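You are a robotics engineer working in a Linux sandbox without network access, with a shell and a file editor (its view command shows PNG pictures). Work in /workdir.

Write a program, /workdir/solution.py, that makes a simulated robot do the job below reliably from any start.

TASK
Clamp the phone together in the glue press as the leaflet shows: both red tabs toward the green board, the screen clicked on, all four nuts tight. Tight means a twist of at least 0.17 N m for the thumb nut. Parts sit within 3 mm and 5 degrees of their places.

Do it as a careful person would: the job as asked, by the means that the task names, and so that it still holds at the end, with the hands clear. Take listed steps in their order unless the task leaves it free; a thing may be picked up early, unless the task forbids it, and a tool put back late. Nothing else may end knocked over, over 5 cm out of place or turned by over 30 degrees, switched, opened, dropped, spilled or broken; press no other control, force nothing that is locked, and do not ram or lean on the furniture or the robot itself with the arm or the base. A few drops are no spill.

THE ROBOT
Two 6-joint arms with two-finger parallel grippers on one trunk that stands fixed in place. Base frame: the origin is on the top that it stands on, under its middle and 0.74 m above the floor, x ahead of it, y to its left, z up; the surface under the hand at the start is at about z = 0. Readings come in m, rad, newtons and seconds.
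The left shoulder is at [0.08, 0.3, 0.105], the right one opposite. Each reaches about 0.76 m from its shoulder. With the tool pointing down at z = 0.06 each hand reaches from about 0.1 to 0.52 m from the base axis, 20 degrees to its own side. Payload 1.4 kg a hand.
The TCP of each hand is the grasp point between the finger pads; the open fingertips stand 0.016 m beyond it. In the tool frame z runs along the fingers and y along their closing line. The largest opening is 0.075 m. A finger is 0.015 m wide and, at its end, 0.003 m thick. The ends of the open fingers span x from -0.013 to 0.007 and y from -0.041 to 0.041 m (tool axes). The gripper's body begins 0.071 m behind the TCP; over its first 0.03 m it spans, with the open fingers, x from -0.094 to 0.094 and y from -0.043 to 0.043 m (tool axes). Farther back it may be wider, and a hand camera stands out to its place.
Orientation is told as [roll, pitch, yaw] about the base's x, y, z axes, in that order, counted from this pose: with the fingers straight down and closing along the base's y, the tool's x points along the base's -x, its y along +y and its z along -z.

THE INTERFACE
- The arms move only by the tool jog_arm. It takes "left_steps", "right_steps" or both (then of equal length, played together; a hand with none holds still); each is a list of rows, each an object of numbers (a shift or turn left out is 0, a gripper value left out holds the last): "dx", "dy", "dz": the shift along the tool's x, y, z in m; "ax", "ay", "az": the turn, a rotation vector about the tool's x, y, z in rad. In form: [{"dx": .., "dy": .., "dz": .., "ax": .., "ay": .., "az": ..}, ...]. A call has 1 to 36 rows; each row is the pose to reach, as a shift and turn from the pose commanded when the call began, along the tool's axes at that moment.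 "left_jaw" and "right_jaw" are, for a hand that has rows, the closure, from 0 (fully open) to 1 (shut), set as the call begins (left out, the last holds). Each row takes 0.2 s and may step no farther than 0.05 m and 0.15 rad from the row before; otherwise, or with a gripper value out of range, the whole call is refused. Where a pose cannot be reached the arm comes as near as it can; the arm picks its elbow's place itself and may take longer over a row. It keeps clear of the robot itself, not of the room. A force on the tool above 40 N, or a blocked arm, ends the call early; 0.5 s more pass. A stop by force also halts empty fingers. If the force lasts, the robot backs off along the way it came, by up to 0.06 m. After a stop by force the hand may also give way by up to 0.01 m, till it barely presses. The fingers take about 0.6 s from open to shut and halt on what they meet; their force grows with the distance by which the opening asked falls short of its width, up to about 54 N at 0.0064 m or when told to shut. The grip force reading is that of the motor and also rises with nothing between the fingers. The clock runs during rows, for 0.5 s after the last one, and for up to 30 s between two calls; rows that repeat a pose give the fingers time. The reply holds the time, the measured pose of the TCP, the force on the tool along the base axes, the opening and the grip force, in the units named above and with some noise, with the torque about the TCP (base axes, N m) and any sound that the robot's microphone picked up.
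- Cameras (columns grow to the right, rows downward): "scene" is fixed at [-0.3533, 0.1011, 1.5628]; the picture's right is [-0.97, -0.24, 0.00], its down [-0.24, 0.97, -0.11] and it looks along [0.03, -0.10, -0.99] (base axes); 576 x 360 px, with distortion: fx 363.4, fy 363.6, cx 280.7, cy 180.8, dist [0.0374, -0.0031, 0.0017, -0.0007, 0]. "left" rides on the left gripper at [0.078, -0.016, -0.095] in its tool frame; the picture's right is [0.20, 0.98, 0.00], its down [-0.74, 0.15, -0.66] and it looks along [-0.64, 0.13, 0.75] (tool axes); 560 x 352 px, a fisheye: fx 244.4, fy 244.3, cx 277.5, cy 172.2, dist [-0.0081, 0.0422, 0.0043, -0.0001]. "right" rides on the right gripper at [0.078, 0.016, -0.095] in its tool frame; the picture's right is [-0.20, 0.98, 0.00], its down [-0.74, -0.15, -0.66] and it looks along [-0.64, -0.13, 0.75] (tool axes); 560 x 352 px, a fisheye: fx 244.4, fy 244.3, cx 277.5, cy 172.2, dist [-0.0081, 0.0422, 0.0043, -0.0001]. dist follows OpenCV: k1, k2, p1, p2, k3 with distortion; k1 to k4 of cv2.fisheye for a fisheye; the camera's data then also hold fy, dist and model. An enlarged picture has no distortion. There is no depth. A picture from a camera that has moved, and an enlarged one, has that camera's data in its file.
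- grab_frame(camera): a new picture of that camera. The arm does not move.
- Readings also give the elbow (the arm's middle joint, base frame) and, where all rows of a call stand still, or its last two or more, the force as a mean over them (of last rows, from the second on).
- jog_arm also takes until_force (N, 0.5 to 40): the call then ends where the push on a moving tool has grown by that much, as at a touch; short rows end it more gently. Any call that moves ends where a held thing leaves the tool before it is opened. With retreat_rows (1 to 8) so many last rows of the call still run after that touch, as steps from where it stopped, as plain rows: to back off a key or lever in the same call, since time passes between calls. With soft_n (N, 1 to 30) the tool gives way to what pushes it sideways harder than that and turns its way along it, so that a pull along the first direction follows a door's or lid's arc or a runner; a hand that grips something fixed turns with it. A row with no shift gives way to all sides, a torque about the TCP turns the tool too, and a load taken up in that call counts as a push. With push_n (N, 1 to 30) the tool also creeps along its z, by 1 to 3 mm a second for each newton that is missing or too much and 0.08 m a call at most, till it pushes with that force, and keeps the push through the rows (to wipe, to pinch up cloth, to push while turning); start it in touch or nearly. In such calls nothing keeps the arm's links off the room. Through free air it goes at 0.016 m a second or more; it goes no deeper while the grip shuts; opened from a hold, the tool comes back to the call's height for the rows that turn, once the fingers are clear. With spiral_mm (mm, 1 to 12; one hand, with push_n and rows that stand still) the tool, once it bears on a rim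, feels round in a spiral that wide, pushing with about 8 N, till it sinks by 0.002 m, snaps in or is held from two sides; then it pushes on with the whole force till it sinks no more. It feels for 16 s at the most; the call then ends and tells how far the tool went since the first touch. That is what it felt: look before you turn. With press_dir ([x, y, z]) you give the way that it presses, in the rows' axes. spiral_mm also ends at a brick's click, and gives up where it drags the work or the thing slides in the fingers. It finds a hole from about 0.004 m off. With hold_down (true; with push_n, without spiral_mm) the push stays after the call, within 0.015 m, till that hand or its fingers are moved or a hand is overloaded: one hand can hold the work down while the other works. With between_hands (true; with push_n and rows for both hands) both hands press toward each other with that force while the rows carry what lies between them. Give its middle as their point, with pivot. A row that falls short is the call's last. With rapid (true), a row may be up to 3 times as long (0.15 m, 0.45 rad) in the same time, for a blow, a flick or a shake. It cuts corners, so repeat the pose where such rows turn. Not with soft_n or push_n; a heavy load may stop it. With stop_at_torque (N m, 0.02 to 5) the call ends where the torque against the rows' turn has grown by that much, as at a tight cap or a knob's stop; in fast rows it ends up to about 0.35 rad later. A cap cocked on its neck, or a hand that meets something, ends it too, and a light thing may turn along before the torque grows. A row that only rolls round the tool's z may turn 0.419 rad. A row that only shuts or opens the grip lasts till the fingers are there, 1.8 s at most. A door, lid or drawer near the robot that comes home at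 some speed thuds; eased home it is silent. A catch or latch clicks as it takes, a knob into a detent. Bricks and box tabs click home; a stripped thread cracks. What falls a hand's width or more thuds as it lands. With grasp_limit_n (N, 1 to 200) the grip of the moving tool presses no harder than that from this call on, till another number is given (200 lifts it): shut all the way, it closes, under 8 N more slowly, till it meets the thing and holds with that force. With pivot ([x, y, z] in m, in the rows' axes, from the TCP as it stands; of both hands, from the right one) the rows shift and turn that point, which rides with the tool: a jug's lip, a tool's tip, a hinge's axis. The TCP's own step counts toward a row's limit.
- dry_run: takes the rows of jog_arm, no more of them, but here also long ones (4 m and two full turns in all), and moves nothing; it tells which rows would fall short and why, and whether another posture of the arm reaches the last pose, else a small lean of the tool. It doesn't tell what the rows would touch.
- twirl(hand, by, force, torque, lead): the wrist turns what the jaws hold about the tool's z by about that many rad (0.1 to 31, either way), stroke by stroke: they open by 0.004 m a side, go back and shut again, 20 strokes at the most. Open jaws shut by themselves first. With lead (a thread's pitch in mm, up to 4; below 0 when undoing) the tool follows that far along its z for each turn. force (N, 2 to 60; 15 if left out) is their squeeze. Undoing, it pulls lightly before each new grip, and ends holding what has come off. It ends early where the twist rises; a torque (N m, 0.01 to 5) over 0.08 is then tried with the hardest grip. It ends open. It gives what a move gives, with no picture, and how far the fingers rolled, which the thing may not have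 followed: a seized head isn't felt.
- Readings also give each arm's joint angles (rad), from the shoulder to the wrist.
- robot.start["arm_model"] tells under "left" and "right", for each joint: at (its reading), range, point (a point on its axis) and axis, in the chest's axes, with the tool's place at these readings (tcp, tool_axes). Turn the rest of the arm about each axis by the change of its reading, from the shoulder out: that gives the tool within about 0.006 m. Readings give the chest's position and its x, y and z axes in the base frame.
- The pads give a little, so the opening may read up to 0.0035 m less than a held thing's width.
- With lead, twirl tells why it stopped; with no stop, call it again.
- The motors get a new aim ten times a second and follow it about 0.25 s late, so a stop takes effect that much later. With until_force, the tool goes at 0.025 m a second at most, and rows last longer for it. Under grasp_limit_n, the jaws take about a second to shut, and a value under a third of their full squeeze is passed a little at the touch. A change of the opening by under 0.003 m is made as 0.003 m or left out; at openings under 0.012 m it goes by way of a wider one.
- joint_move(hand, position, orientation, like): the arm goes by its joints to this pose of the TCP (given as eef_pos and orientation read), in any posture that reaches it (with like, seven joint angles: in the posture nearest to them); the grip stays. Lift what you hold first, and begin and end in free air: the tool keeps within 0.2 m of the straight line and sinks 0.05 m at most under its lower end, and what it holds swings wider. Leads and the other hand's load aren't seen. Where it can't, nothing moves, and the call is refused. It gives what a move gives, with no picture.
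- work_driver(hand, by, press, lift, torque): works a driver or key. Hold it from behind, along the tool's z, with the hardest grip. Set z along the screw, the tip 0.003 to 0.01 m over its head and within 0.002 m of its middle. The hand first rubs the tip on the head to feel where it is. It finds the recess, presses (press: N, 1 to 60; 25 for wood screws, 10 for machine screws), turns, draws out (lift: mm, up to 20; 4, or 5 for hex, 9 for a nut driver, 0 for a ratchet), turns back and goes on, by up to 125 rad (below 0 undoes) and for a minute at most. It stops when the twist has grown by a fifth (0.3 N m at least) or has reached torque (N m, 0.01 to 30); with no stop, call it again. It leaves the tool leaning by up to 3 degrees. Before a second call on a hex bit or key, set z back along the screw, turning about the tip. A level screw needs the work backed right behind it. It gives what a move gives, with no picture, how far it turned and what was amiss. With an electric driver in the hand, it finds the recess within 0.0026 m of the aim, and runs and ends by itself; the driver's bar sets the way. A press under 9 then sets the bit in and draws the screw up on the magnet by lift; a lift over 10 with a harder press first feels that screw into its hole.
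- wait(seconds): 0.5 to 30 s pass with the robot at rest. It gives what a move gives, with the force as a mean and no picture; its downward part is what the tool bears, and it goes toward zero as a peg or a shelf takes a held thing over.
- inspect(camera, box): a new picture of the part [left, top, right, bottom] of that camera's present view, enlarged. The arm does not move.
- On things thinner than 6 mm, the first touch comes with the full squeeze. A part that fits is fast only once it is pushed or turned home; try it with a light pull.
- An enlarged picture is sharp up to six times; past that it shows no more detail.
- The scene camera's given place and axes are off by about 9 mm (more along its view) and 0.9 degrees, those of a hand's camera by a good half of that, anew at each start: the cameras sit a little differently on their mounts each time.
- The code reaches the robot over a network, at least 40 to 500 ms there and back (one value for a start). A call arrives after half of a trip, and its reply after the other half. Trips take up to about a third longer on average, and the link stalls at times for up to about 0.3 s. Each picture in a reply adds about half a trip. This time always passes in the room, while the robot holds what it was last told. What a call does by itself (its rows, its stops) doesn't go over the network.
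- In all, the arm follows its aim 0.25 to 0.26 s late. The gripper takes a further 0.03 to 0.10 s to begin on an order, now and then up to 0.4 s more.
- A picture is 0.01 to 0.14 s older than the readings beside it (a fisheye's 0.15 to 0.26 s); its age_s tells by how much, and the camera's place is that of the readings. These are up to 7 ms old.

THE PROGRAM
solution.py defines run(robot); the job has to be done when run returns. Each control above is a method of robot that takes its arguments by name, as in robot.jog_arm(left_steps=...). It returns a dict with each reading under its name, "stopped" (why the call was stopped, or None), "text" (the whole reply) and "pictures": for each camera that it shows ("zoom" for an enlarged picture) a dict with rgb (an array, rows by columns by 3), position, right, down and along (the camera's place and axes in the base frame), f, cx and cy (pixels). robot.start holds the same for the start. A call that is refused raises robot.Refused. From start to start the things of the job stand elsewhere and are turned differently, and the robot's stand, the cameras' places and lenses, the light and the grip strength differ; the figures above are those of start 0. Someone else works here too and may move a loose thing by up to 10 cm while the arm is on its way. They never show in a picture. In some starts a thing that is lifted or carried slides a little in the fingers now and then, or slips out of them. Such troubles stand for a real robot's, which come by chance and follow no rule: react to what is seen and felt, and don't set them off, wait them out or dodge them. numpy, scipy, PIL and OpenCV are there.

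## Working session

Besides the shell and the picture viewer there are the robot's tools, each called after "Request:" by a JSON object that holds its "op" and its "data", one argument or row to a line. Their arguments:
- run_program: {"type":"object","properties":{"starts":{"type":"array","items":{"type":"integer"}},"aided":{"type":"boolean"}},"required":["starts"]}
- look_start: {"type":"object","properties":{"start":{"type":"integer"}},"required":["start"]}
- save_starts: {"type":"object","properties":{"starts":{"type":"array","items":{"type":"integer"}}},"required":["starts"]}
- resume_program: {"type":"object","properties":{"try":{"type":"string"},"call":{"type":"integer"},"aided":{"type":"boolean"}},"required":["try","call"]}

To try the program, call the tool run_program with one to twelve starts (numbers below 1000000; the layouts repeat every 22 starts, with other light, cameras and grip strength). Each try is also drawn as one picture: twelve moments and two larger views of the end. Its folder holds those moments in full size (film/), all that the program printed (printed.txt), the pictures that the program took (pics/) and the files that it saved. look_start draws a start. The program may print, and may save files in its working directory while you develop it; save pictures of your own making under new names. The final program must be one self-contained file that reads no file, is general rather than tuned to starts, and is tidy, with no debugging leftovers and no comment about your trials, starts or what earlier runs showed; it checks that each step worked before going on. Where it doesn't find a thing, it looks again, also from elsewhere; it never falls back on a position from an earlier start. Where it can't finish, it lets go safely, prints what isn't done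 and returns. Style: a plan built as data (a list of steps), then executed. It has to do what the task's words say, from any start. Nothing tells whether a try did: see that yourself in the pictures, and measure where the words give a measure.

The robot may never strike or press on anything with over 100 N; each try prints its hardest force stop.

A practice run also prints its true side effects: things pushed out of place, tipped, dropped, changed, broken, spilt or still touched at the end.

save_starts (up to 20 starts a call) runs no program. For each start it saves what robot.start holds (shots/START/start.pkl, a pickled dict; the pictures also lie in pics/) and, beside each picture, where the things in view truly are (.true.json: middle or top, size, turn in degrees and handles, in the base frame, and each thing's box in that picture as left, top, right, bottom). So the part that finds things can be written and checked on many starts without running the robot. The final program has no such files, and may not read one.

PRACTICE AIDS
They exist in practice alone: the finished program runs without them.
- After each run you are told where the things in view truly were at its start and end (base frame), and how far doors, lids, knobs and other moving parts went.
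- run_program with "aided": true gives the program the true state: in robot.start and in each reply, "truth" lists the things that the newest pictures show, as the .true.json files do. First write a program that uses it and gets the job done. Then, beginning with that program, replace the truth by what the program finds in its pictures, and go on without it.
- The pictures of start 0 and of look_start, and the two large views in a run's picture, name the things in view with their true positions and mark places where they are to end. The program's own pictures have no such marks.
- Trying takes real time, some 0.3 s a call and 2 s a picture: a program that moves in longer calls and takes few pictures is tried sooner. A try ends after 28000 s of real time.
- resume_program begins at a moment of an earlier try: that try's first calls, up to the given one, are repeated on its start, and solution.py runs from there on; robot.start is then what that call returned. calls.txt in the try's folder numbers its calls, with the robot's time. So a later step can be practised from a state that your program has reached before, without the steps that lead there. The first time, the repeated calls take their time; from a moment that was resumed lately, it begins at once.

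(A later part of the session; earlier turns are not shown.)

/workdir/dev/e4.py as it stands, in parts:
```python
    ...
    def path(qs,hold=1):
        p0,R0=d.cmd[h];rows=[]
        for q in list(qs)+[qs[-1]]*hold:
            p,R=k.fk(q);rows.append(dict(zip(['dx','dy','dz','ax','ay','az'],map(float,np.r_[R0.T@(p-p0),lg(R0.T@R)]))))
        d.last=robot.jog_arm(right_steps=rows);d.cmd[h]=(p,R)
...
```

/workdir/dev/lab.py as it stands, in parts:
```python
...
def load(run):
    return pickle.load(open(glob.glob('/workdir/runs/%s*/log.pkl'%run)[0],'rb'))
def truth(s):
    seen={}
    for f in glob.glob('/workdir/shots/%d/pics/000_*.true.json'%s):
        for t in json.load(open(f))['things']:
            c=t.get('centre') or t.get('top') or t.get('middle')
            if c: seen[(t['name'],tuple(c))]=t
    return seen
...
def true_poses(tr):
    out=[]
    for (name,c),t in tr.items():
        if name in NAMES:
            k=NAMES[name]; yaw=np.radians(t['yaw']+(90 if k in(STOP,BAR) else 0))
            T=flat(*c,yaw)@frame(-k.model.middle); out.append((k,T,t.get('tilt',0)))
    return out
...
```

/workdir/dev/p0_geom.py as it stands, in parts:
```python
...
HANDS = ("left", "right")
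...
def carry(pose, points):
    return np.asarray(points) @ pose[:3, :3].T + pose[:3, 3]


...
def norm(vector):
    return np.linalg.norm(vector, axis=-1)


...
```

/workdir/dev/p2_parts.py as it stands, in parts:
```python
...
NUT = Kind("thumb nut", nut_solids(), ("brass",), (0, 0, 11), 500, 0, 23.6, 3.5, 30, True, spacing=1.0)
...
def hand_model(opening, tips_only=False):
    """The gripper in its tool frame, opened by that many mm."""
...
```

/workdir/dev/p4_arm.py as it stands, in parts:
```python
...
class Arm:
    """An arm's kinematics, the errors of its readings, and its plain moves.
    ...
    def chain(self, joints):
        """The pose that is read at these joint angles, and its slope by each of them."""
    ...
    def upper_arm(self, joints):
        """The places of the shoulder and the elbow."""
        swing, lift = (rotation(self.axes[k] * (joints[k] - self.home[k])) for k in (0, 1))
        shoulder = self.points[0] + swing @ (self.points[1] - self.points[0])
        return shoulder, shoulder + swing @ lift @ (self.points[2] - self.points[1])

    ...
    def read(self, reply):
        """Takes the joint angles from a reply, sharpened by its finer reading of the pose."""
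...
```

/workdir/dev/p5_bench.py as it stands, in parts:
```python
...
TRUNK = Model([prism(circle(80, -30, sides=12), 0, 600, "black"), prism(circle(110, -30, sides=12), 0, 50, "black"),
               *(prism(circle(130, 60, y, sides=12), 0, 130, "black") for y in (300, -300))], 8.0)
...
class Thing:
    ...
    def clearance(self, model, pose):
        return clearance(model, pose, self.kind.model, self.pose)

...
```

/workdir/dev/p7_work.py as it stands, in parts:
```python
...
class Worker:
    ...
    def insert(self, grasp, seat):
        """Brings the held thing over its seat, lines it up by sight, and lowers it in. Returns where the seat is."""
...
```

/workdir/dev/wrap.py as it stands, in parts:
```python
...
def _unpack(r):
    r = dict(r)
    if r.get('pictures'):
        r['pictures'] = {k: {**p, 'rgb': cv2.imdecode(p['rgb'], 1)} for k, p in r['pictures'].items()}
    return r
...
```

View /workdir/runs/013_start0/film.png

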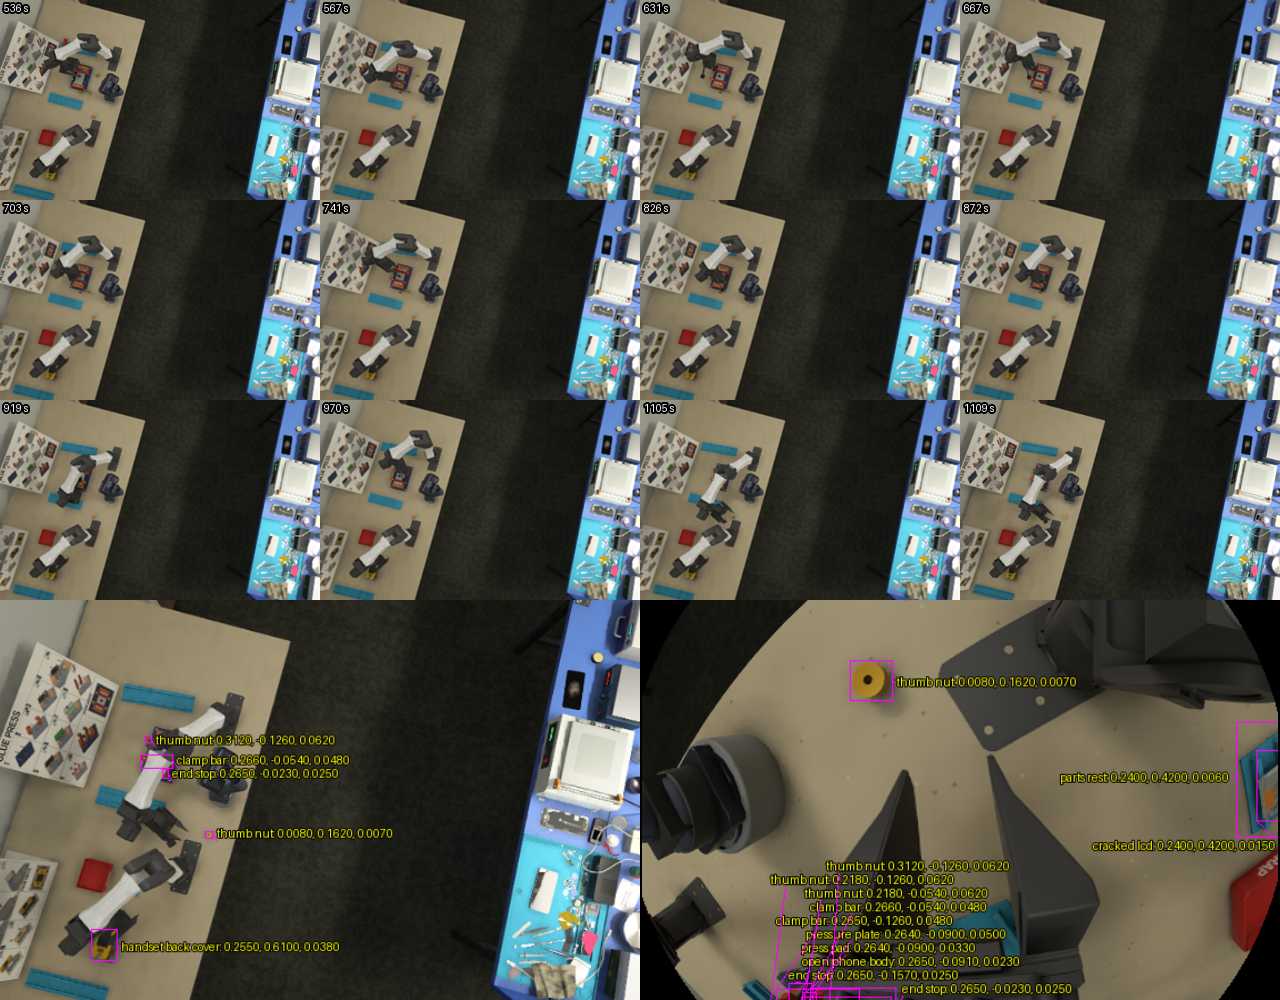

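```bash
cd /workdir && cat > tmp/t12.py <<'EOF'
import sys; sys.path.insert(0,'/workdir/dev'); from lab import *; import lab
for s in range(20):
    st=pickle.load(open('shots/%d/start.pkl'%s,'rb'))
    tp=true_poses(truth(s)); am=st['arm_model']
    out=[]
    for k,T,t in tp:
        p=T[:3,3]; d=min(norm(p[:2]-[.08,y]) for y in (.3,-.3)); m=norm(p[:2]-[-.03,0])
        if d<.2 or m<.16 or d>.43: out.append('%s(%.0f,%.0f)%s'%(k.name.split()[-1],p[0]*1e3,p[1]*1e3,'S%.0f'%(d*1e3) if d<.2 or d>.43 else 'M%.0f'%(m*1e3)))
    print(s,sum(k is NUT for k,_,_ in tp),np.round(am['left']['point'][0],3),' '.join(out))
print(np.round(am['left']['range'],2).tolist()); print(np.round(am['left']['point'],3).tolist())
EOF
python tmp/t12.py; grep -l dry_run dev/e*.py; cat dev/e6.py | head -50
```

```text
0 4 [ 0.06   0.3   -0.041] stop(439,-55)S435 battery(110,-15)M141 pad(247,-312)S167 nut(89,181)S119 nut(151,-137)S178
1 3 [ 0.06   0.3   -0.041] body(145,172)S144 pad(191,-382)S138 nut(237,-209)S181 nut(445,69)S432
2 4 [ 0.06   0.3   -0.041] stop(444,-23)S457 pad(236,-262)S161 nut(62,91)M129
3 4 [ 0.06   0.3   -0.041] body(183,324)S106 plate(197,-216)S144 screen(278,313)S198 nut(127,124)S182
4 4 [ 0.06   0.3   -0.041] stop(410,-1)S445 body(246,317)S167 nut(261,222)S197 nut(148,114)S198 nut(97,126)S175
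5 1 [ 0.06   0.3   -0.041] stop(436,58)S430 body(232,175)S197 pad(233,-304)S153 plate(154,-151)S166
6 2 [ 0.06   0.3   -0.041] body(263,284)S184 pad(233,-173)S199 nut(466,17)S479 nut(444,68)S432
7 4 [ 0.06   0.3   -0.041] stop(421,-2)S453 battery(504,100)S469 plate(232,215)S174 screen(511,382)S439 nut(514,186)S449
8 3 [ 0.06   0.3   -0.041] stop(463,4)S484 battery(132,175)S135 pad(165,-241)S103
9 3 [ 0.06   0.3   -0.041] stop(474,-42)S470 body(236,230)S171 pad(261,-277)S182
10 3 [ 0.06   0.3   -0.041] stop(424,-40)S431 body(248,197)S197 pad(177,-208)S134 plate(268,-238)S198
11 4 [ 0.06   0.3   -0.041] body(177,223)S124 pad(209,-223)S150 nut(121,-16)M152 nut(62,-66)M113
12 1 [ 0.06   0.3   -0.041] battery(254,229)S188 pad(219,-288)S140
13 4 [ 0.06   0.3   -0.041] body(239,339)S164 pad(195,-208)S147 nut(133,144)S165
14 4 [ 0.06   0.3   -0.041] body(243,264)S167 pad(202,-258)S129 nut(39,-91)M114
15 3 [ 0.06   0.3   -0.041] stop(481,-17)S491 body(202,377)S144
16 2 [ 0.06   0.3   -0.041] stop(470,76)S450 stop(114,33)M148 body(248,212)S190 pad(212,-228)S150
17 2 [ 0.06   0.3   -0.041] stop(416,21)S436 body(192,228)S133 pad(201,-233)S138
18 4 [ 0.06   0.3   -0.041] body(158,118)S198 pad(236,-362)S168
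19 4 [ 0.06   0.3   -0.041] body(111,483)S186 battery(259,330)S181 plate(144,134)S178 bar(448,-28)S458 nut(475,122)S433 nut(519,-35)S513
[[-2.58, 3.02], [-1.54, 2.06], [0.0, 0.0], [0.03, 3.05], [-1.54, 1.54], [0.03, 3.11], [-2.06, 2.06]]
[[0.06, 0.3, -0.041], [0.08, 0.3, 0.0], [0.08, 0.3, 0.0], [0.19, 0.299, 0.24], [0.442, 0.298, 0.254], [0.482, 0.298, 0.18], [0.442, 0.298, 0.144]]
dev/e6.py
def job(robot):
    b = Bench(robot); b.find_press(); arm = b.arms[1]; rng = np.random.default_rng(0); out = []
    for n in range(40):
        qs = []
        while len(qs) < 3:
            az = rng.uniform(-.3, 1.9); r = rng.uniform(.07, .34); p = np.r_[arm.points[0, :2] + r * np.array([np.cos(az), np.sin(az)]), rng.uniform(.018, .12)]
            q = arm.solve(frame(p, rotation((0, 0, az)) @ rotation((rng.normal(0, .15), rng.normal(0, .25), 0)) @ rotation((0, 0, rng.uniform(-2, 2))) @ DOWN))
            if q is not None and (r < .18 or norm(p[:2]) < .17): qs.append(q)
        steps = [dict(zip(ROW_KEYS, map(float, gap(inverse(arm.command) @ arm.chain(q)[0], np.eye(4))))) for q in qs[:1]]
        r = robot.real.dry_run(right_steps=steps); out.append((qs[0], r['text']))
        for q in qs[1:]:
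            r = robot.real.dry_run(right_steps=[dict(zip(ROW_KEYS, map(float, gap(inverse(arm.command) @ arm.chain(q)[0], np.eye(4)))))]); out.append((q, r['text']))
    print({k: v for k, v in r.items()}); _pk.dump(out, open('dry.pkl', 'wb'))
    goal = arm.solve(frame(b.press.pose[:3, 3] + [0, 0, 0.1], rotation((0, 0, .5)) @ DOWN)); b.drive(arm, goal)
    d = np.array([1, 1, -1, 1, 1, 1]) * np.array([.6, .6, .6, 1, 1, 1]); x = 0; R = []
    for sg, n in ((1, 9), (-1, 14), (1, 8)):
        for k in range(n):
            arm.play([goal + d * (x + sg * .001 * (j + 1)) for j in range(5)]); x += sg * .005; R.append(((arm.joints - goal - d * x) * 1e3).round(1))
    print(np.array(R))
def run(robot): logged_run(robot, job)
```

```bash
cd /workdir && cat > tmp/t13.py <<'EOF'
import sys; sys.path.insert(0,'/workdir/dev'); from lab import *; import lab
log=load('013_start0')
class R: start=lab._unpack(log[0][2])
L,Rr=[Arm(R,h) for h in HANDS]
for n in (433,434,436,437):
    r=log[n][2]
    if 'left_eef_pos' not in r: continue
    L.read(r); Rr.read(r); T=Rr.chain(Rr.joints)[0]; P=carry(T,hand_model(38).shell)
    s,e=L.upper_arm(L.joints); d=e-s; al=np.clip((P-s)@d/(d@d),0,1); dist=norm(P-s-al[:,None]*d); i=dist.argmin()
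    print(n,T[:3,3],Rr.joints,'upper',dist[i].round(3),al[i].round(2),hand_model(38).shell[i],'trunk',clearance(hand_model(38),T,TRUNK,np.eye(4)), 'hand',clearance(hand_model(38),T,hand_model(75),L.chain(L.joints)[0]))
for q in ([-1,-.2,1.9,1.35],[-1,0.1,2.0,0.95],[-1,0.0,1.95,1.1],[-1,.1,1.9,1.4],[-1,.2,1.8,1.45]):
    q=np.r_[q,np.pi/2,0]; print(q,L.chain(q)[0][:3,3],L.chain(q)[0][:3,2],L.upper_arm(q)[1],carry(L.chain(q)[0],hand_model(75).corners)[:,2].min())
EOF
python tmp/t13.py; ls runs/013_start0/film; 
```

```text
433 [0.0891 0.1838 0.1042] [1.2744 0.8041 0.9323 1.3807 1.1071 1.6717] upper 0.063 0.51 [ 0.097  0.032 -0.09 ] trunk 0.024492024484291896 hand 0.08
434 [0.0918 0.1836 0.0754] [1.272  0.8117 1.0278 1.2847 1.1189 1.6666] upper 0.067 0.4 [ 0.097  0.032 -0.09 ] trunk 0.01950818966824469 hand 0.08
436 [0.0917 0.1835 0.0751] [1.2717 0.812  1.0291 1.284  1.1174 1.6671] upper 0.067 0.4 [ 0.097  0.032 -0.09 ] trunk 0.019534002805949913 hand 0.08
437 [0.0915 0.1835 0.075 ] [1.2721 0.8117 1.0301 1.2832 1.1174 1.6671] upper 0.067 0.4 [ 0.097  0.032 -0.09 ] trunk 0.019624089737633604 hand 0.08
[-1.     -0.2     1.9     1.35    1.5708  0.    ] [0.1661 0.4652 0.1485] [ 0.0495  0.0769 -0.9958] [0.0424 0.2727 0.364 ] 0.13209438765755085
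[-1.      0.1     2.      0.95    1.5708  0.    ] [0.2039 0.5241 0.0526] [ 0.0495  0.0769 -0.9958] [0.085  0.339  0.3679] 0.036208529977833394
[-1.      0.      1.95    1.1     1.5708  0.    ] [0.194  0.5086 0.0909] [ 0.0495  0.0769 -0.9958] [0.0708 0.3168 0.3692] 0.07446714358035403
[-1.      0.1     1.9     1.4     1.5708  0.    ] [0.1627 0.46   0.0994] [-0.138  -0.2151 -0.9668] [0.085  0.339  0.3679] 0.08282868087547696
[-1.      0.2     1.8     1.45    1.5708  0.    ] [0.1709 0.4728 0.1009] [-0.1639 -0.2555 -0.9528] [0.0991 0.3609 0.364 ] 0.08437991540578538
00_536s.png
01_567s.png
02_631s.png
03_667s.png
04_703s.png
05_741s.png
06_826s.png
07_872s.png
08_919s.png
09_970s.png
10_1105s.png
11_1109s.png
```

```bash
cd /workdir; ls; ls dev; wc -l dev/p*.py; cat dev/build.sh; cat dev/wrap.py
```

```text
dev
pics
runs
shots
solution.py
start0
tmp
base.py
build.sh
e1.py
e10.py
e2.py
e3.py
e4.py
e5.py
e6.py
e7.py
e8.py
e9.py
ed.py
lab.py
p0_geom.py
p1_model.py
p2_parts.py
p3_vision.py
p4_arm.py
p5_bench.py
p6_grasp.py
p7_work.py
rec.py
wrap.py
  108 dev/p0_geom.py
  129 dev/p1_model.py
  122 dev/p2_parts.py
  334 dev/p3_vision.py
  254 dev/p4_arm.py
  314 dev/p5_bench.py
  148 dev/p6_grasp.py
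  369 dev/p7_work.py
 1778 total
#!/bin/sh
cd /workdir; cat dev/p[0-9]*.py dev/wrap.py "$@" > solution.py; python -c "import ast;ast.parse(open('solution.py').read())"

# ================= development wrapper (not part of the solution)
import pickle as _pk, time as _tm, os as _os, zlib as _zl, traceback as _tb
np.set_printoptions(precision=4, suppress=True, linewidth=170)
def _pack(r):
    r = dict(r)
    if r.get('pictures'):
        r['pictures'] = {k: {**p, 'rgb': cv2.imencode('.png', p['rgb'])[1]} for k, p in r['pictures'].items()}
    return r
def _unpack(r):
    r = dict(r)
    if r.get('pictures'):
        r['pictures'] = {k: {**p, 'rgb': cv2.imdecode(p['rgb'], 1)} for k, p in r['pictures'].items()}
    return r
class EndOfLog(BaseException): pass
class Logged:
    def __init__(s, robot, old=None, upto=None):
        s.real, s.old, s.upto, s.log, s.t0 = robot, old, upto, [], _tm.time()
        s.start = _unpack(old[0][2]) if old else robot.start
        s.Refused = getattr(robot, 'Refused', ValueError)
        s.log.append(('start', {}, _pack(s.start), 0)); s.t = 0; s.last = s.start
    def __getattr__(s, name):
        def call(**kw):
            n = len(s.log)
            if s.old and n < len(s.old) and (s.upto is None or n <= s.upto):
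                if s.old[n][0] != name: print('REPLAY DIVERGES at', n, name, s.old[n][0]); raise EndOfLog()
                s.log.append(s.old[n]); r = s.old[n][2]
                if isinstance(r, str): raise s.Refused(r)
                r = _unpack(r)
            elif s.real is None: raise EndOfLog()
            else:
                try: r = getattr(s.real, name)(**kw)
                except s.Refused as e:
                    s.log.append((name, kw, str(e), _tm.time() - s.t0)); print('#%d REFUSED' % n, e); raise
                s.log.append((name, kw, _pack(r), _tm.time() - s.t0))
            s.t = r.get('t', s.t)
            if 't' in r: s.last = r
            odd = [l for l in r.get('text', '').split('\n') if l and not l.startswith(('t:', 'left_', 'right_', 'chest', 'left joints', 'right joints'))]
            if (odd or r.get('stopped')) and name not in ('inspect', 'grab_frame'): print('#%d' % n, name, r.get('stopped'), ' | '.join(odd)[:400])
            return r
        return call
    def save(s): _pk.dump(s.log, open('log.pkl', 'wb'))
def say(*a):
    print('[#%d t=%.0f r=%.0f]' % (len(ROBOT.log) - 1, ROBOT.t, _tm.time() - ROBOT.t0), *a)
def mm(step): return (np.asarray(step) * [1e3, 1e3, 1e3, 57.3, 57.3, 57.3]).round(2)
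def logged_run(robot, job, old=None, upto=None):
    global ROBOT
    ROBOT = Logged(robot, old, upto)
    try: job(ROBOT)
    except EndOfLog: print('end of log')
    except Exception: _tb.print_exc(file=__import__('sys').stdout)
    finally:
        say('end')
        if robot is not None: ROBOT.save()
import io as _io
def _names(): return {id(v): k for k, v in globals().items() if isinstance(v, (Kind, Model, Logged)) or isinstance(v, type) and v.__module__ == Kind.__module__ and k == v.__name__ and k[0] != '_' and not hasattr(__import__('builtins'), k)}
def dump_state(state, path):
    names = _names()
    class P(_pk.Pickler):
        def persistent_id(s, o): return names.get(id(o))
    with open(path, 'wb') as f: P(f).dump(state)
def load_state(path):
    class U(_pk.Unpickler):
        def persistent_load(s, k): return globals()[k]
    return U(open(path, 'rb')).load()
def checkpoint(state):
    dump_state(state, 'ck_%03d.pkl' % (len(ROBOT.log) - 1))
def resumed_run(robot, job, run, n):
    """job(robot, state) from the checkpoint after call n of an earlier try"""
    global ROBOT
    import glob
    d = glob.glob('/workdir/runs/%s*/' % run)[0]; old = _pk.load(open(d + 'log.pkl', 'rb'))
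    ROBOT = Logged(robot, old, n if robot is not None else None); ROBOT.log = old[:n + 1]
    ROBOT.last = next(_unpack(e[2]) for e in ROBOT.log[::-1] if not isinstance(e[2], str) and 't' in e[2]); ROBOT.t = ROBOT.last['t']
    try: job(ROBOT, load_state(d + 'ck_%03d.pkl' % n))
    except EndOfLog: print('end of log')
    except Exception: _tb.print_exc(file=__import__('sys').stdout)
    finally:
        say('end')
        if robot is not None: ROBOT.save()
```

```bash
cd /workdir; cat dev/p0_geom.py dev/p1_model.py dev/p2_parts.py
```

```text
"""Assemble the phone in the glue press, step by step as the leaflet shows.

Every part has a small solid model whose edges are fitted to the pictures. The press is the
reference: each picture of it also refines a model of the errors in that arm's readings.
Poses are 4 x 4 matrices in the robot's base frame; lengths are in m unless they are marked mm.
"""
import contextlib
import functools
import itertools
import random

import cv2
import numpy as np
from scipy.spatial import ConvexHull
from scipy.spatial.transform import Rotation

MM = 0.001
HANDS = ("left", "right")
DOWN = np.diag([-1.0, 1.0, -1.0])


class Trouble(Exception):
    """Something did not work as planned."""


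# ---------------------------------------------------------------- poses

def rotation(vector):
    return cv2.Rodrigues(np.asarray(vector, float))[0]


def rotation_vector(matrix):
    return cv2.Rodrigues(np.ascontiguousarray(matrix[:3, :3]))[0].ravel()


def nearest_rotation(matrix):
    left, _, right = np.linalg.svd(matrix)
    return left @ right


def frame(position=(0, 0, 0), axes=None):
    pose = np.eye(4)
    pose[:3, 3] = position
    if axes is not None:
        pose[:3, :3] = axes
    return pose


def flat(x=0.0, y=0.0, z=0.0, yaw=0.0):
    return frame((x, y, z), rotation((0, 0, yaw)))


def inverse(pose):
    return frame(-pose[:3, :3].T @ pose[:3, 3], pose[:3, :3].T)


def carry(pose, points):
    return np.asarray(points) @ pose[:3, :3].T + pose[:3, 3]


def nudged(pose, step):
    """The pose shifted, and turned about its own origin, along the outer axes."""
    return frame(pose[:3, 3] + step[:3], rotation(step[3:]) @ pose[:3, :3])


def gap(pose, origin):
    """The step that nudges origin onto pose."""
    return np.r_[pose[:3, 3] - origin[:3, 3], rotation_vector(pose[:3, :3] @ origin[:3, :3].T)]


def moving_with(point, pose):
    """The matrix that turns a nudge of the pose into the nudge of a point that rides on it."""
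    return np.block([[np.eye(3), np.cross(point - pose[:3, 3], np.eye(3))], [np.zeros((3, 3)), np.eye(3)]])


def raised(pose, height):
    return flat(z=height) @ pose


def yaw_of(pose):
    return np.arctan2(pose[1, 0], pose[0, 0])


def spun(pose, point, angle):
    """The pose turned about the upright through the point."""
    return flat(*point, angle) @ frame(-point) @ pose


def levelled(pose):
    return flat(*pose[:3, 3], yaw_of(pose))


def wrapped(angle, turn=2 * np.pi):
    return (angle + turn / 2) % turn - turn / 2


def tilt_of(pose):
    return np.arccos(np.clip(abs(pose[2, 2]), 0, 1))


def norm(vector):
    return np.linalg.norm(vector, axis=-1)


def unit(vector):
    return vector / np.maximum(norm(vector), 1e-12)[..., None]


# ---------------------------------------------------------------- solid models

class Solid:
    """A convex piece, given by its corners in mm.

    edges tells which of its edges pictures show well: "outline", "upper" (the outline without
    its foot), "top" (the rim of its upper face) or "none". A solid that is not opaque is only a
    mark on another one.
    """

    def __init__(self, corners, colour, edges="outline", opaque=True):
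        self.corners = np.array(corners, float) * MM
        self.colour, self.edges, self.opaque = colour, edges, opaque
        self.hull = ConvexHull(self.corners)
        self.planes = np.unique(self.hull.equations.round(7), axis=0)

    def edge_list(self):
        """Each edge as its two ends and the normals of the two faces that meet there."""
        normals = self.hull.equations[:, :3]
        for face, corners in enumerate(self.hull.simplices):
            for k, other in enumerate(self.hull.neighbors[face]):
                first, second = normals[face], normals[other]
                if self.edges == "top":
                    wanted = first[2] > 0.9999 >= second[2]
                else:
                    wanted = self.edges != "none" and face < other and first @ second < 0.99999
                    wanted &= self.edges == "outline" or min(first[2], second[2]) > -0.9
                if wanted:
                    yield *self.corners[np.delete(corners, k)], first, second


class Model:
    """Solids joined to one rigid thing, with points sampled along their edges."""

    def __init__(self, solids, spacing=2.0):
        self.solids = solids
        opaque = [s for s in solids if s.opaque]
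        self.planes = np.vstack([s.planes for s in opaque])
        self.first_plane = np.cumsum([0] + [len(s.planes) for s in opaque[:-1]])
        self.solid_colours = np.array([s.colour for s in opaque])
        self.corners = np.vstack([s.corners for s in opaque])
        self.low, self.high = self.corners.min(0), self.corners.max(0)
        self.middle = (self.low + self.high) / 2
        self.radius = norm(self.corners - self.middle).max()
        rows, colours = [], []
        for index, solid in enumerate(solids):
            for a, b, first, second in solid.edge_list():
                length = norm(b - a)
                count = max(1, int(length / MM / spacing)) if length > 0.25 * spacing * MM else 0
                inward = [np.cross(n, b - a) / length for n in (first, second)]
                inward = [d * -np.sign(d @ n) for d, n in zip(inward, (second, first))]
                for share in (np.arange(count) + 0.5) / max(count, 1):
                    rows.append(np.r_[a + share * (b - a), (b - a) / length, first, second,
                                      inward[0], inward[1], solid.edges == "top", index])
                    colours.append(solid.colour)
        rows = np.array(rows).reshape(-1, 20)
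        self.points, self.tangents = rows[:, 0:3], rows[:, 3:6]
        self.normals, self.inward = (rows[:, 6:9], rows[:, 9:12]), (rows[:, 12:15], rows[:, 15:18])
        self.rim, self.owner, self.colours = rows[:, 18] > 0, rows[:, 19].astype(int), np.array(colours)
        shell = np.vstack([self.corners, self.points])
        self.shell = shell[np.unique(np.round(shell / (3 * MM)), axis=0, return_index=True)[1]]

    def cast(self, eye, rays):
        """For rays from eye (own frame): the way to the first hit in ray lengths, and its colour."""
        slope = (rays @ self.planes[:, :3].T).astype(np.float32)
        slope[slope == 0] = 1e-12
        way = -(self.planes[:, :3] @ eye + self.planes[:, 3]).astype(np.float32) / slope
        enter = np.maximum.reduceat(np.where(slope < 0, way, -np.inf), self.first_plane, axis=1)
        leave = np.minimum.reduceat(np.where(slope > 0, way, np.inf), self.first_plane, axis=1)
        enter[(enter > leave) | (enter <= 0)] = np.inf
        return enter.min(1), self.solid_colours[enter.argmin(1)]

    def distance(self, points):
        """At least how far each point (own frame) is from the solids; below zero inside."""
        outside = points @ self.planes[:, :3].T + self.planes[:, 3]
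        return np.maximum.reduceat(outside, self.first_plane, axis=1).min(1)


def clearance(first, first_pose, second, second_pose):
    """About how far two models are apart, up to 0.08 m; below zero where they overlap."""
    least = 0.08
    between = inverse(second_pose) @ first_pose
    for model, other, pose in ((first, second, between), (second, first, inverse(between))):
        points = carry(pose, model.shell)
        points = points[np.all((points > other.low - least) & (points < other.high + least), axis=1)]
        least = other.distance(points).min(initial=least)
    return least


def rectangle(length, width, x=0.0, y=0.0, round_by=0.0):
    centres = [(x + sx * (length / 2 - round_by), y + sy * (width / 2 - round_by))
               for sx, sy in ((1, 1), (-1, 1), (-1, -1), (1, -1))]
    if not round_by:
        return np.array(centres)
    return np.array([np.add(c, round_by * np.array([np.cos(a), np.sin(a)]))
                     for k, c in enumerate(centres) for a in (k + np.linspace(0, 1, 6)) * np.pi / 2])


def octagon(length, width, cut):
    return np.vstack([rectangle(length, width - 2 * cut), rectangle(length - 2 * cut, width)])


def circle(diameter, x=0.0, y=0.0, sides=16):
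    angles = np.arange(sides) * 2 * np.pi / sides
    radius = diameter / (1 + np.cos(np.pi / sides))
    return np.c_[x + radius * np.cos(angles), y + radius * np.sin(angles)]


def layers(*outlines):
    """Corners from (outline, height) pairs."""
    return np.vstack([np.c_[outline, np.full(len(outline), z)] for outline, z in outlines])


def prism(outline, bottom, top, colour, edges="outline"):
    return Solid(layers((outline, bottom), (outline, top)), colour, edges)


def slab(length, width, bottom, top, round_by, colour, edges="outline"):
    """A box whose upper and upright edges are rounded."""
    turns = np.array([0, 0.4, 0.7, 1]) * np.pi / 2
    insets, drops = round_by * (1 - np.cos(turns)), round_by * (1 - np.sin(turns))
    rings = [(octagon(length - 2 * i, width - 2 * i, 0.6 * round_by), top - d) for i, d in zip(insets, drops)]
    return Solid(layers((rings[0][0], bottom), *rings), colour, edges)


def mark(outline, height, colour):
    return Solid(layers((outline, height), (outline, height + 0.02)), colour, "top", opaque=False)


# ---------------------------------------------------------------- the things of the job

SIGNS = tuple(itertools.product((1, -1), repeat=2))
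STUD_X, STUD_Y, PIN_X, PIN_Y = 36.0, 47.05, 72.8, 22.0
PHONE_LENGTH, TIP = 124.0, 16.0


def peg(width, tip_width, x, y, bottom, neck, top, colour="steel", edges="upper"):
    shaft, tip = circle(width, x, y), circle(tip_width, x, y)
    return Solid(layers((shaft, bottom), (shaft, neck), (tip, top)), colour, edges)


def press_solids():
    yield slab(200, 125, 0, 12, 2.7, "blue", "upper")
    yield slab(92, 42.1, 12, 19.9, 1.2, "black")
    for sx, sy in SIGNS:
        yield mark(circle(9, 90 * sx, 53.1 * sy), 12.05, "steel")
        yield peg(4.6, 2.8, PIN_X * sx, PIN_Y * sy, 12, 19.1, 22.1)
        yield peg(5.5, 4.1, STUD_X * sx, STUD_Y * sy, 12, 58.35, 59.05)


def stop_solids():
    wall = [(-9.7, 0), (-9.7, 26), (8.3, 26), (10.2, 22), (10.2, 0)]
    ear = [(37.85, 0), (37.85, 26), (31.9, 26), (30, 22), (30, 0)]
    yield Solid([(x, y, z) for x in (-37.85, 37.85) for y, z in wall], "orange")
    for side in (1, -1):
        yield Solid([(side * x, y, z) for y in (10.2, 22.1) for x, z in ear], "orange")
        yield mark(circle(5.6, side * PIN_Y, 0), 26, "hole")


def body_solids():
    yield prism(rectangle(PHONE_LENGTH, 58.6, round_by=8.15), 0, 1.3, "black", "none")
    for side in (1, -1):
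        yield prism(rectangle(108, 2.2, y=28.2 * side), 0, 6.5, "steel", "none")
        yield prism(rectangle(2.2, 43, x=60.9 * side), 0, 6.5, "steel", "none")
    yield mark(rectangle(PHONE_LENGTH, 58.6, round_by=8.15), 6.5, "rim")
    yield mark(rectangle(119.6, 54.2, round_by=5.9), 6.5, "inside")
    yield mark(rectangle(33.5, 50.6, 39.05), 3.5, "green")


def battery_solids():
    yield prism(rectangle(65, 36), 0, 4.5, "black")
    yield mark(rectangle(13, 18.4, 26.1), 4.5, "red")


def screen_solids():
    yield prism(rectangle(PHONE_LENGTH, 58.1, round_by=7.6), 0, 1.9, "black")
    yield mark(rectangle(14.4, 18.35, 47), 2.1, "red")


def plate_solids():
    yield prism(rectangle(123, 58.1), 0, 6, "steel", "none")
    yield mark(rectangle(123, 58.1), 6, "grey")
    yield prism(circle(11.7), 6, 14.4, "black", "upper")
    yield peg(17.7, 15.7, 0, 0, 14.4, 25.4, 26.4, "black", "outline")


def bar_solids():
    yield prism(rectangle(120, 17.8), 0, 10.1, "red")
    for side in (1, -1):
        yield mark(circle(7.3, side * STUD_Y, 0), 10.1, "hole")


def nut_solids():
    yield prism(circle(14), 0, 3.6, "steel", "none")
    yield prism(circle(23.6, sides=24), 3.6, 14, "brass")
    yield mark(circle(6.6), 14, "hole")


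class Kind:
    """A sort of thing. Lengths are in mm, and the fingers close along the thing's own y.

    colours are those that it is found by; the first shows as a patch of about that area around
    spot. symmetry tells how often it fits in a full turn (0: round). The fingers squeeze it
    with that many newtons where it has that width, with their tips at that height over its foot.
    """

    def __init__(self, name, solids, colours, spot, area, symmetry, width=0.0, tips=0.0, squeeze=0.0,
                 round_grip=False, spacing=1.5):
        self.name, self.model = name, Model(list(solids), spacing)
        self.colours, self.spot, self.area = colours, np.array(spot) * MM, area * MM ** 2
        self.symmetry, self.round_grip = symmetry, round_grip
        self.width, self.tips, self.squeeze = width * MM, tips * MM, squeeze
        self.patch = np.vstack([solid.corners for solid in self.model.solids if solid.colour == colours[0]])


PRESS = Kind("glue press", press_solids(), ("blue",), (0, 0, 12), 21000, 2, spacing=2.0)
LEAFLET = Kind("leaflet", [Solid(layers((rectangle(420, 193), 0), (rectangle(420, 2, y=39), 265)), "grey")],
               ("grey",), (0, 0, 130), 80000, 2, spacing=6.0)
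STOP = Kind("end stop", stop_solids(), ("orange",), (0, 2, 20), 2200, 1, 19.9, 8, 45)
BODY = Kind("phone body", body_solids(), ("green", "inside"), (39, 0, 3.5), 1100, 1, 58.6, 1.2, 25)
BATTERY = Kind("battery", battery_solids(), ("red", "black"), (26.1, 0, 4.5), 240, 1, 36.1, 0.8, 25)
SCREEN = Kind("screen", screen_solids(), ("red", "black"), (47, 0, 2), 260, 1, 58.1, -1.5, 20)
PAD = Kind("pad", [slab(122, 56.9, 0, 7.8, 1.5, "green")], ("green",), (0, 0, 7), 7000, 2, 56.9, 1.5, 15)
PLATE = Kind("pressure plate", plate_solids(), ("black", "grey"), (0, 0, 20), 330, 2, 17.7, 11, 45, True)
BAR = Kind("clamp bar", bar_solids(), ("red",), (0, 0, 8), 2400, 2, 17.8, 1.2, 50)
NUT = Kind("thumb nut", nut_solids(), ("brass",), (0, 0, 11), 500, 0, 23.6, 3.5, 30, True, spacing=1.0)
STOCK = {STOP: 2, BODY: 1, BATTERY: 1, SCREEN: 1, PAD: 1, PLATE: 1, BAR: 2, NUT: 4}


def finger_section(height, front, back, inner, outer, opening, side):
    return [(x, side * (opening / 2 + y), TIP - height) for x in (front, back) for y in (inner, outer)]


@functools.lru_cache(maxsize=None)
def hand_model(opening, tips_only=False):
    """The gripper in its tool frame, opened by that many mm."""
    sections = [(0, 5.5, -4.3, 0.1, 2.2), (1, 6, -5.5, -0.2, 2.6), (21, 6.4, -23.3, 0.05, 5.9),
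                (42, 8, -39, 1, 13), (62, 10, -66, 3, 23), (76, 12, -96, 3, 26)]
    solids = []
    for side in (1, -1):
        rings = [finger_section(*section, opening, side) for section in sections]
        solids.append(Solid(rings[0] + rings[1] + rings[2], "black", "upper"))
        if not tips_only:
            solids += [Solid(lower + upper, "black") for lower, upper in zip(rings[2:], rings[3:])]
    if tips_only:
        return Model(solids, 0.7)
    solids += [prism(rectangle(110, 124, -41), -100, -60, "black"), prism(rectangle(34, 64, 80), -116, -90, "black"),
               prism(circle(76, -44, sides=8), -150, -100, "black"), prism(circle(140, -44, sides=8), -280, -150, "black")]
    return Model(solids, 3.0)
```

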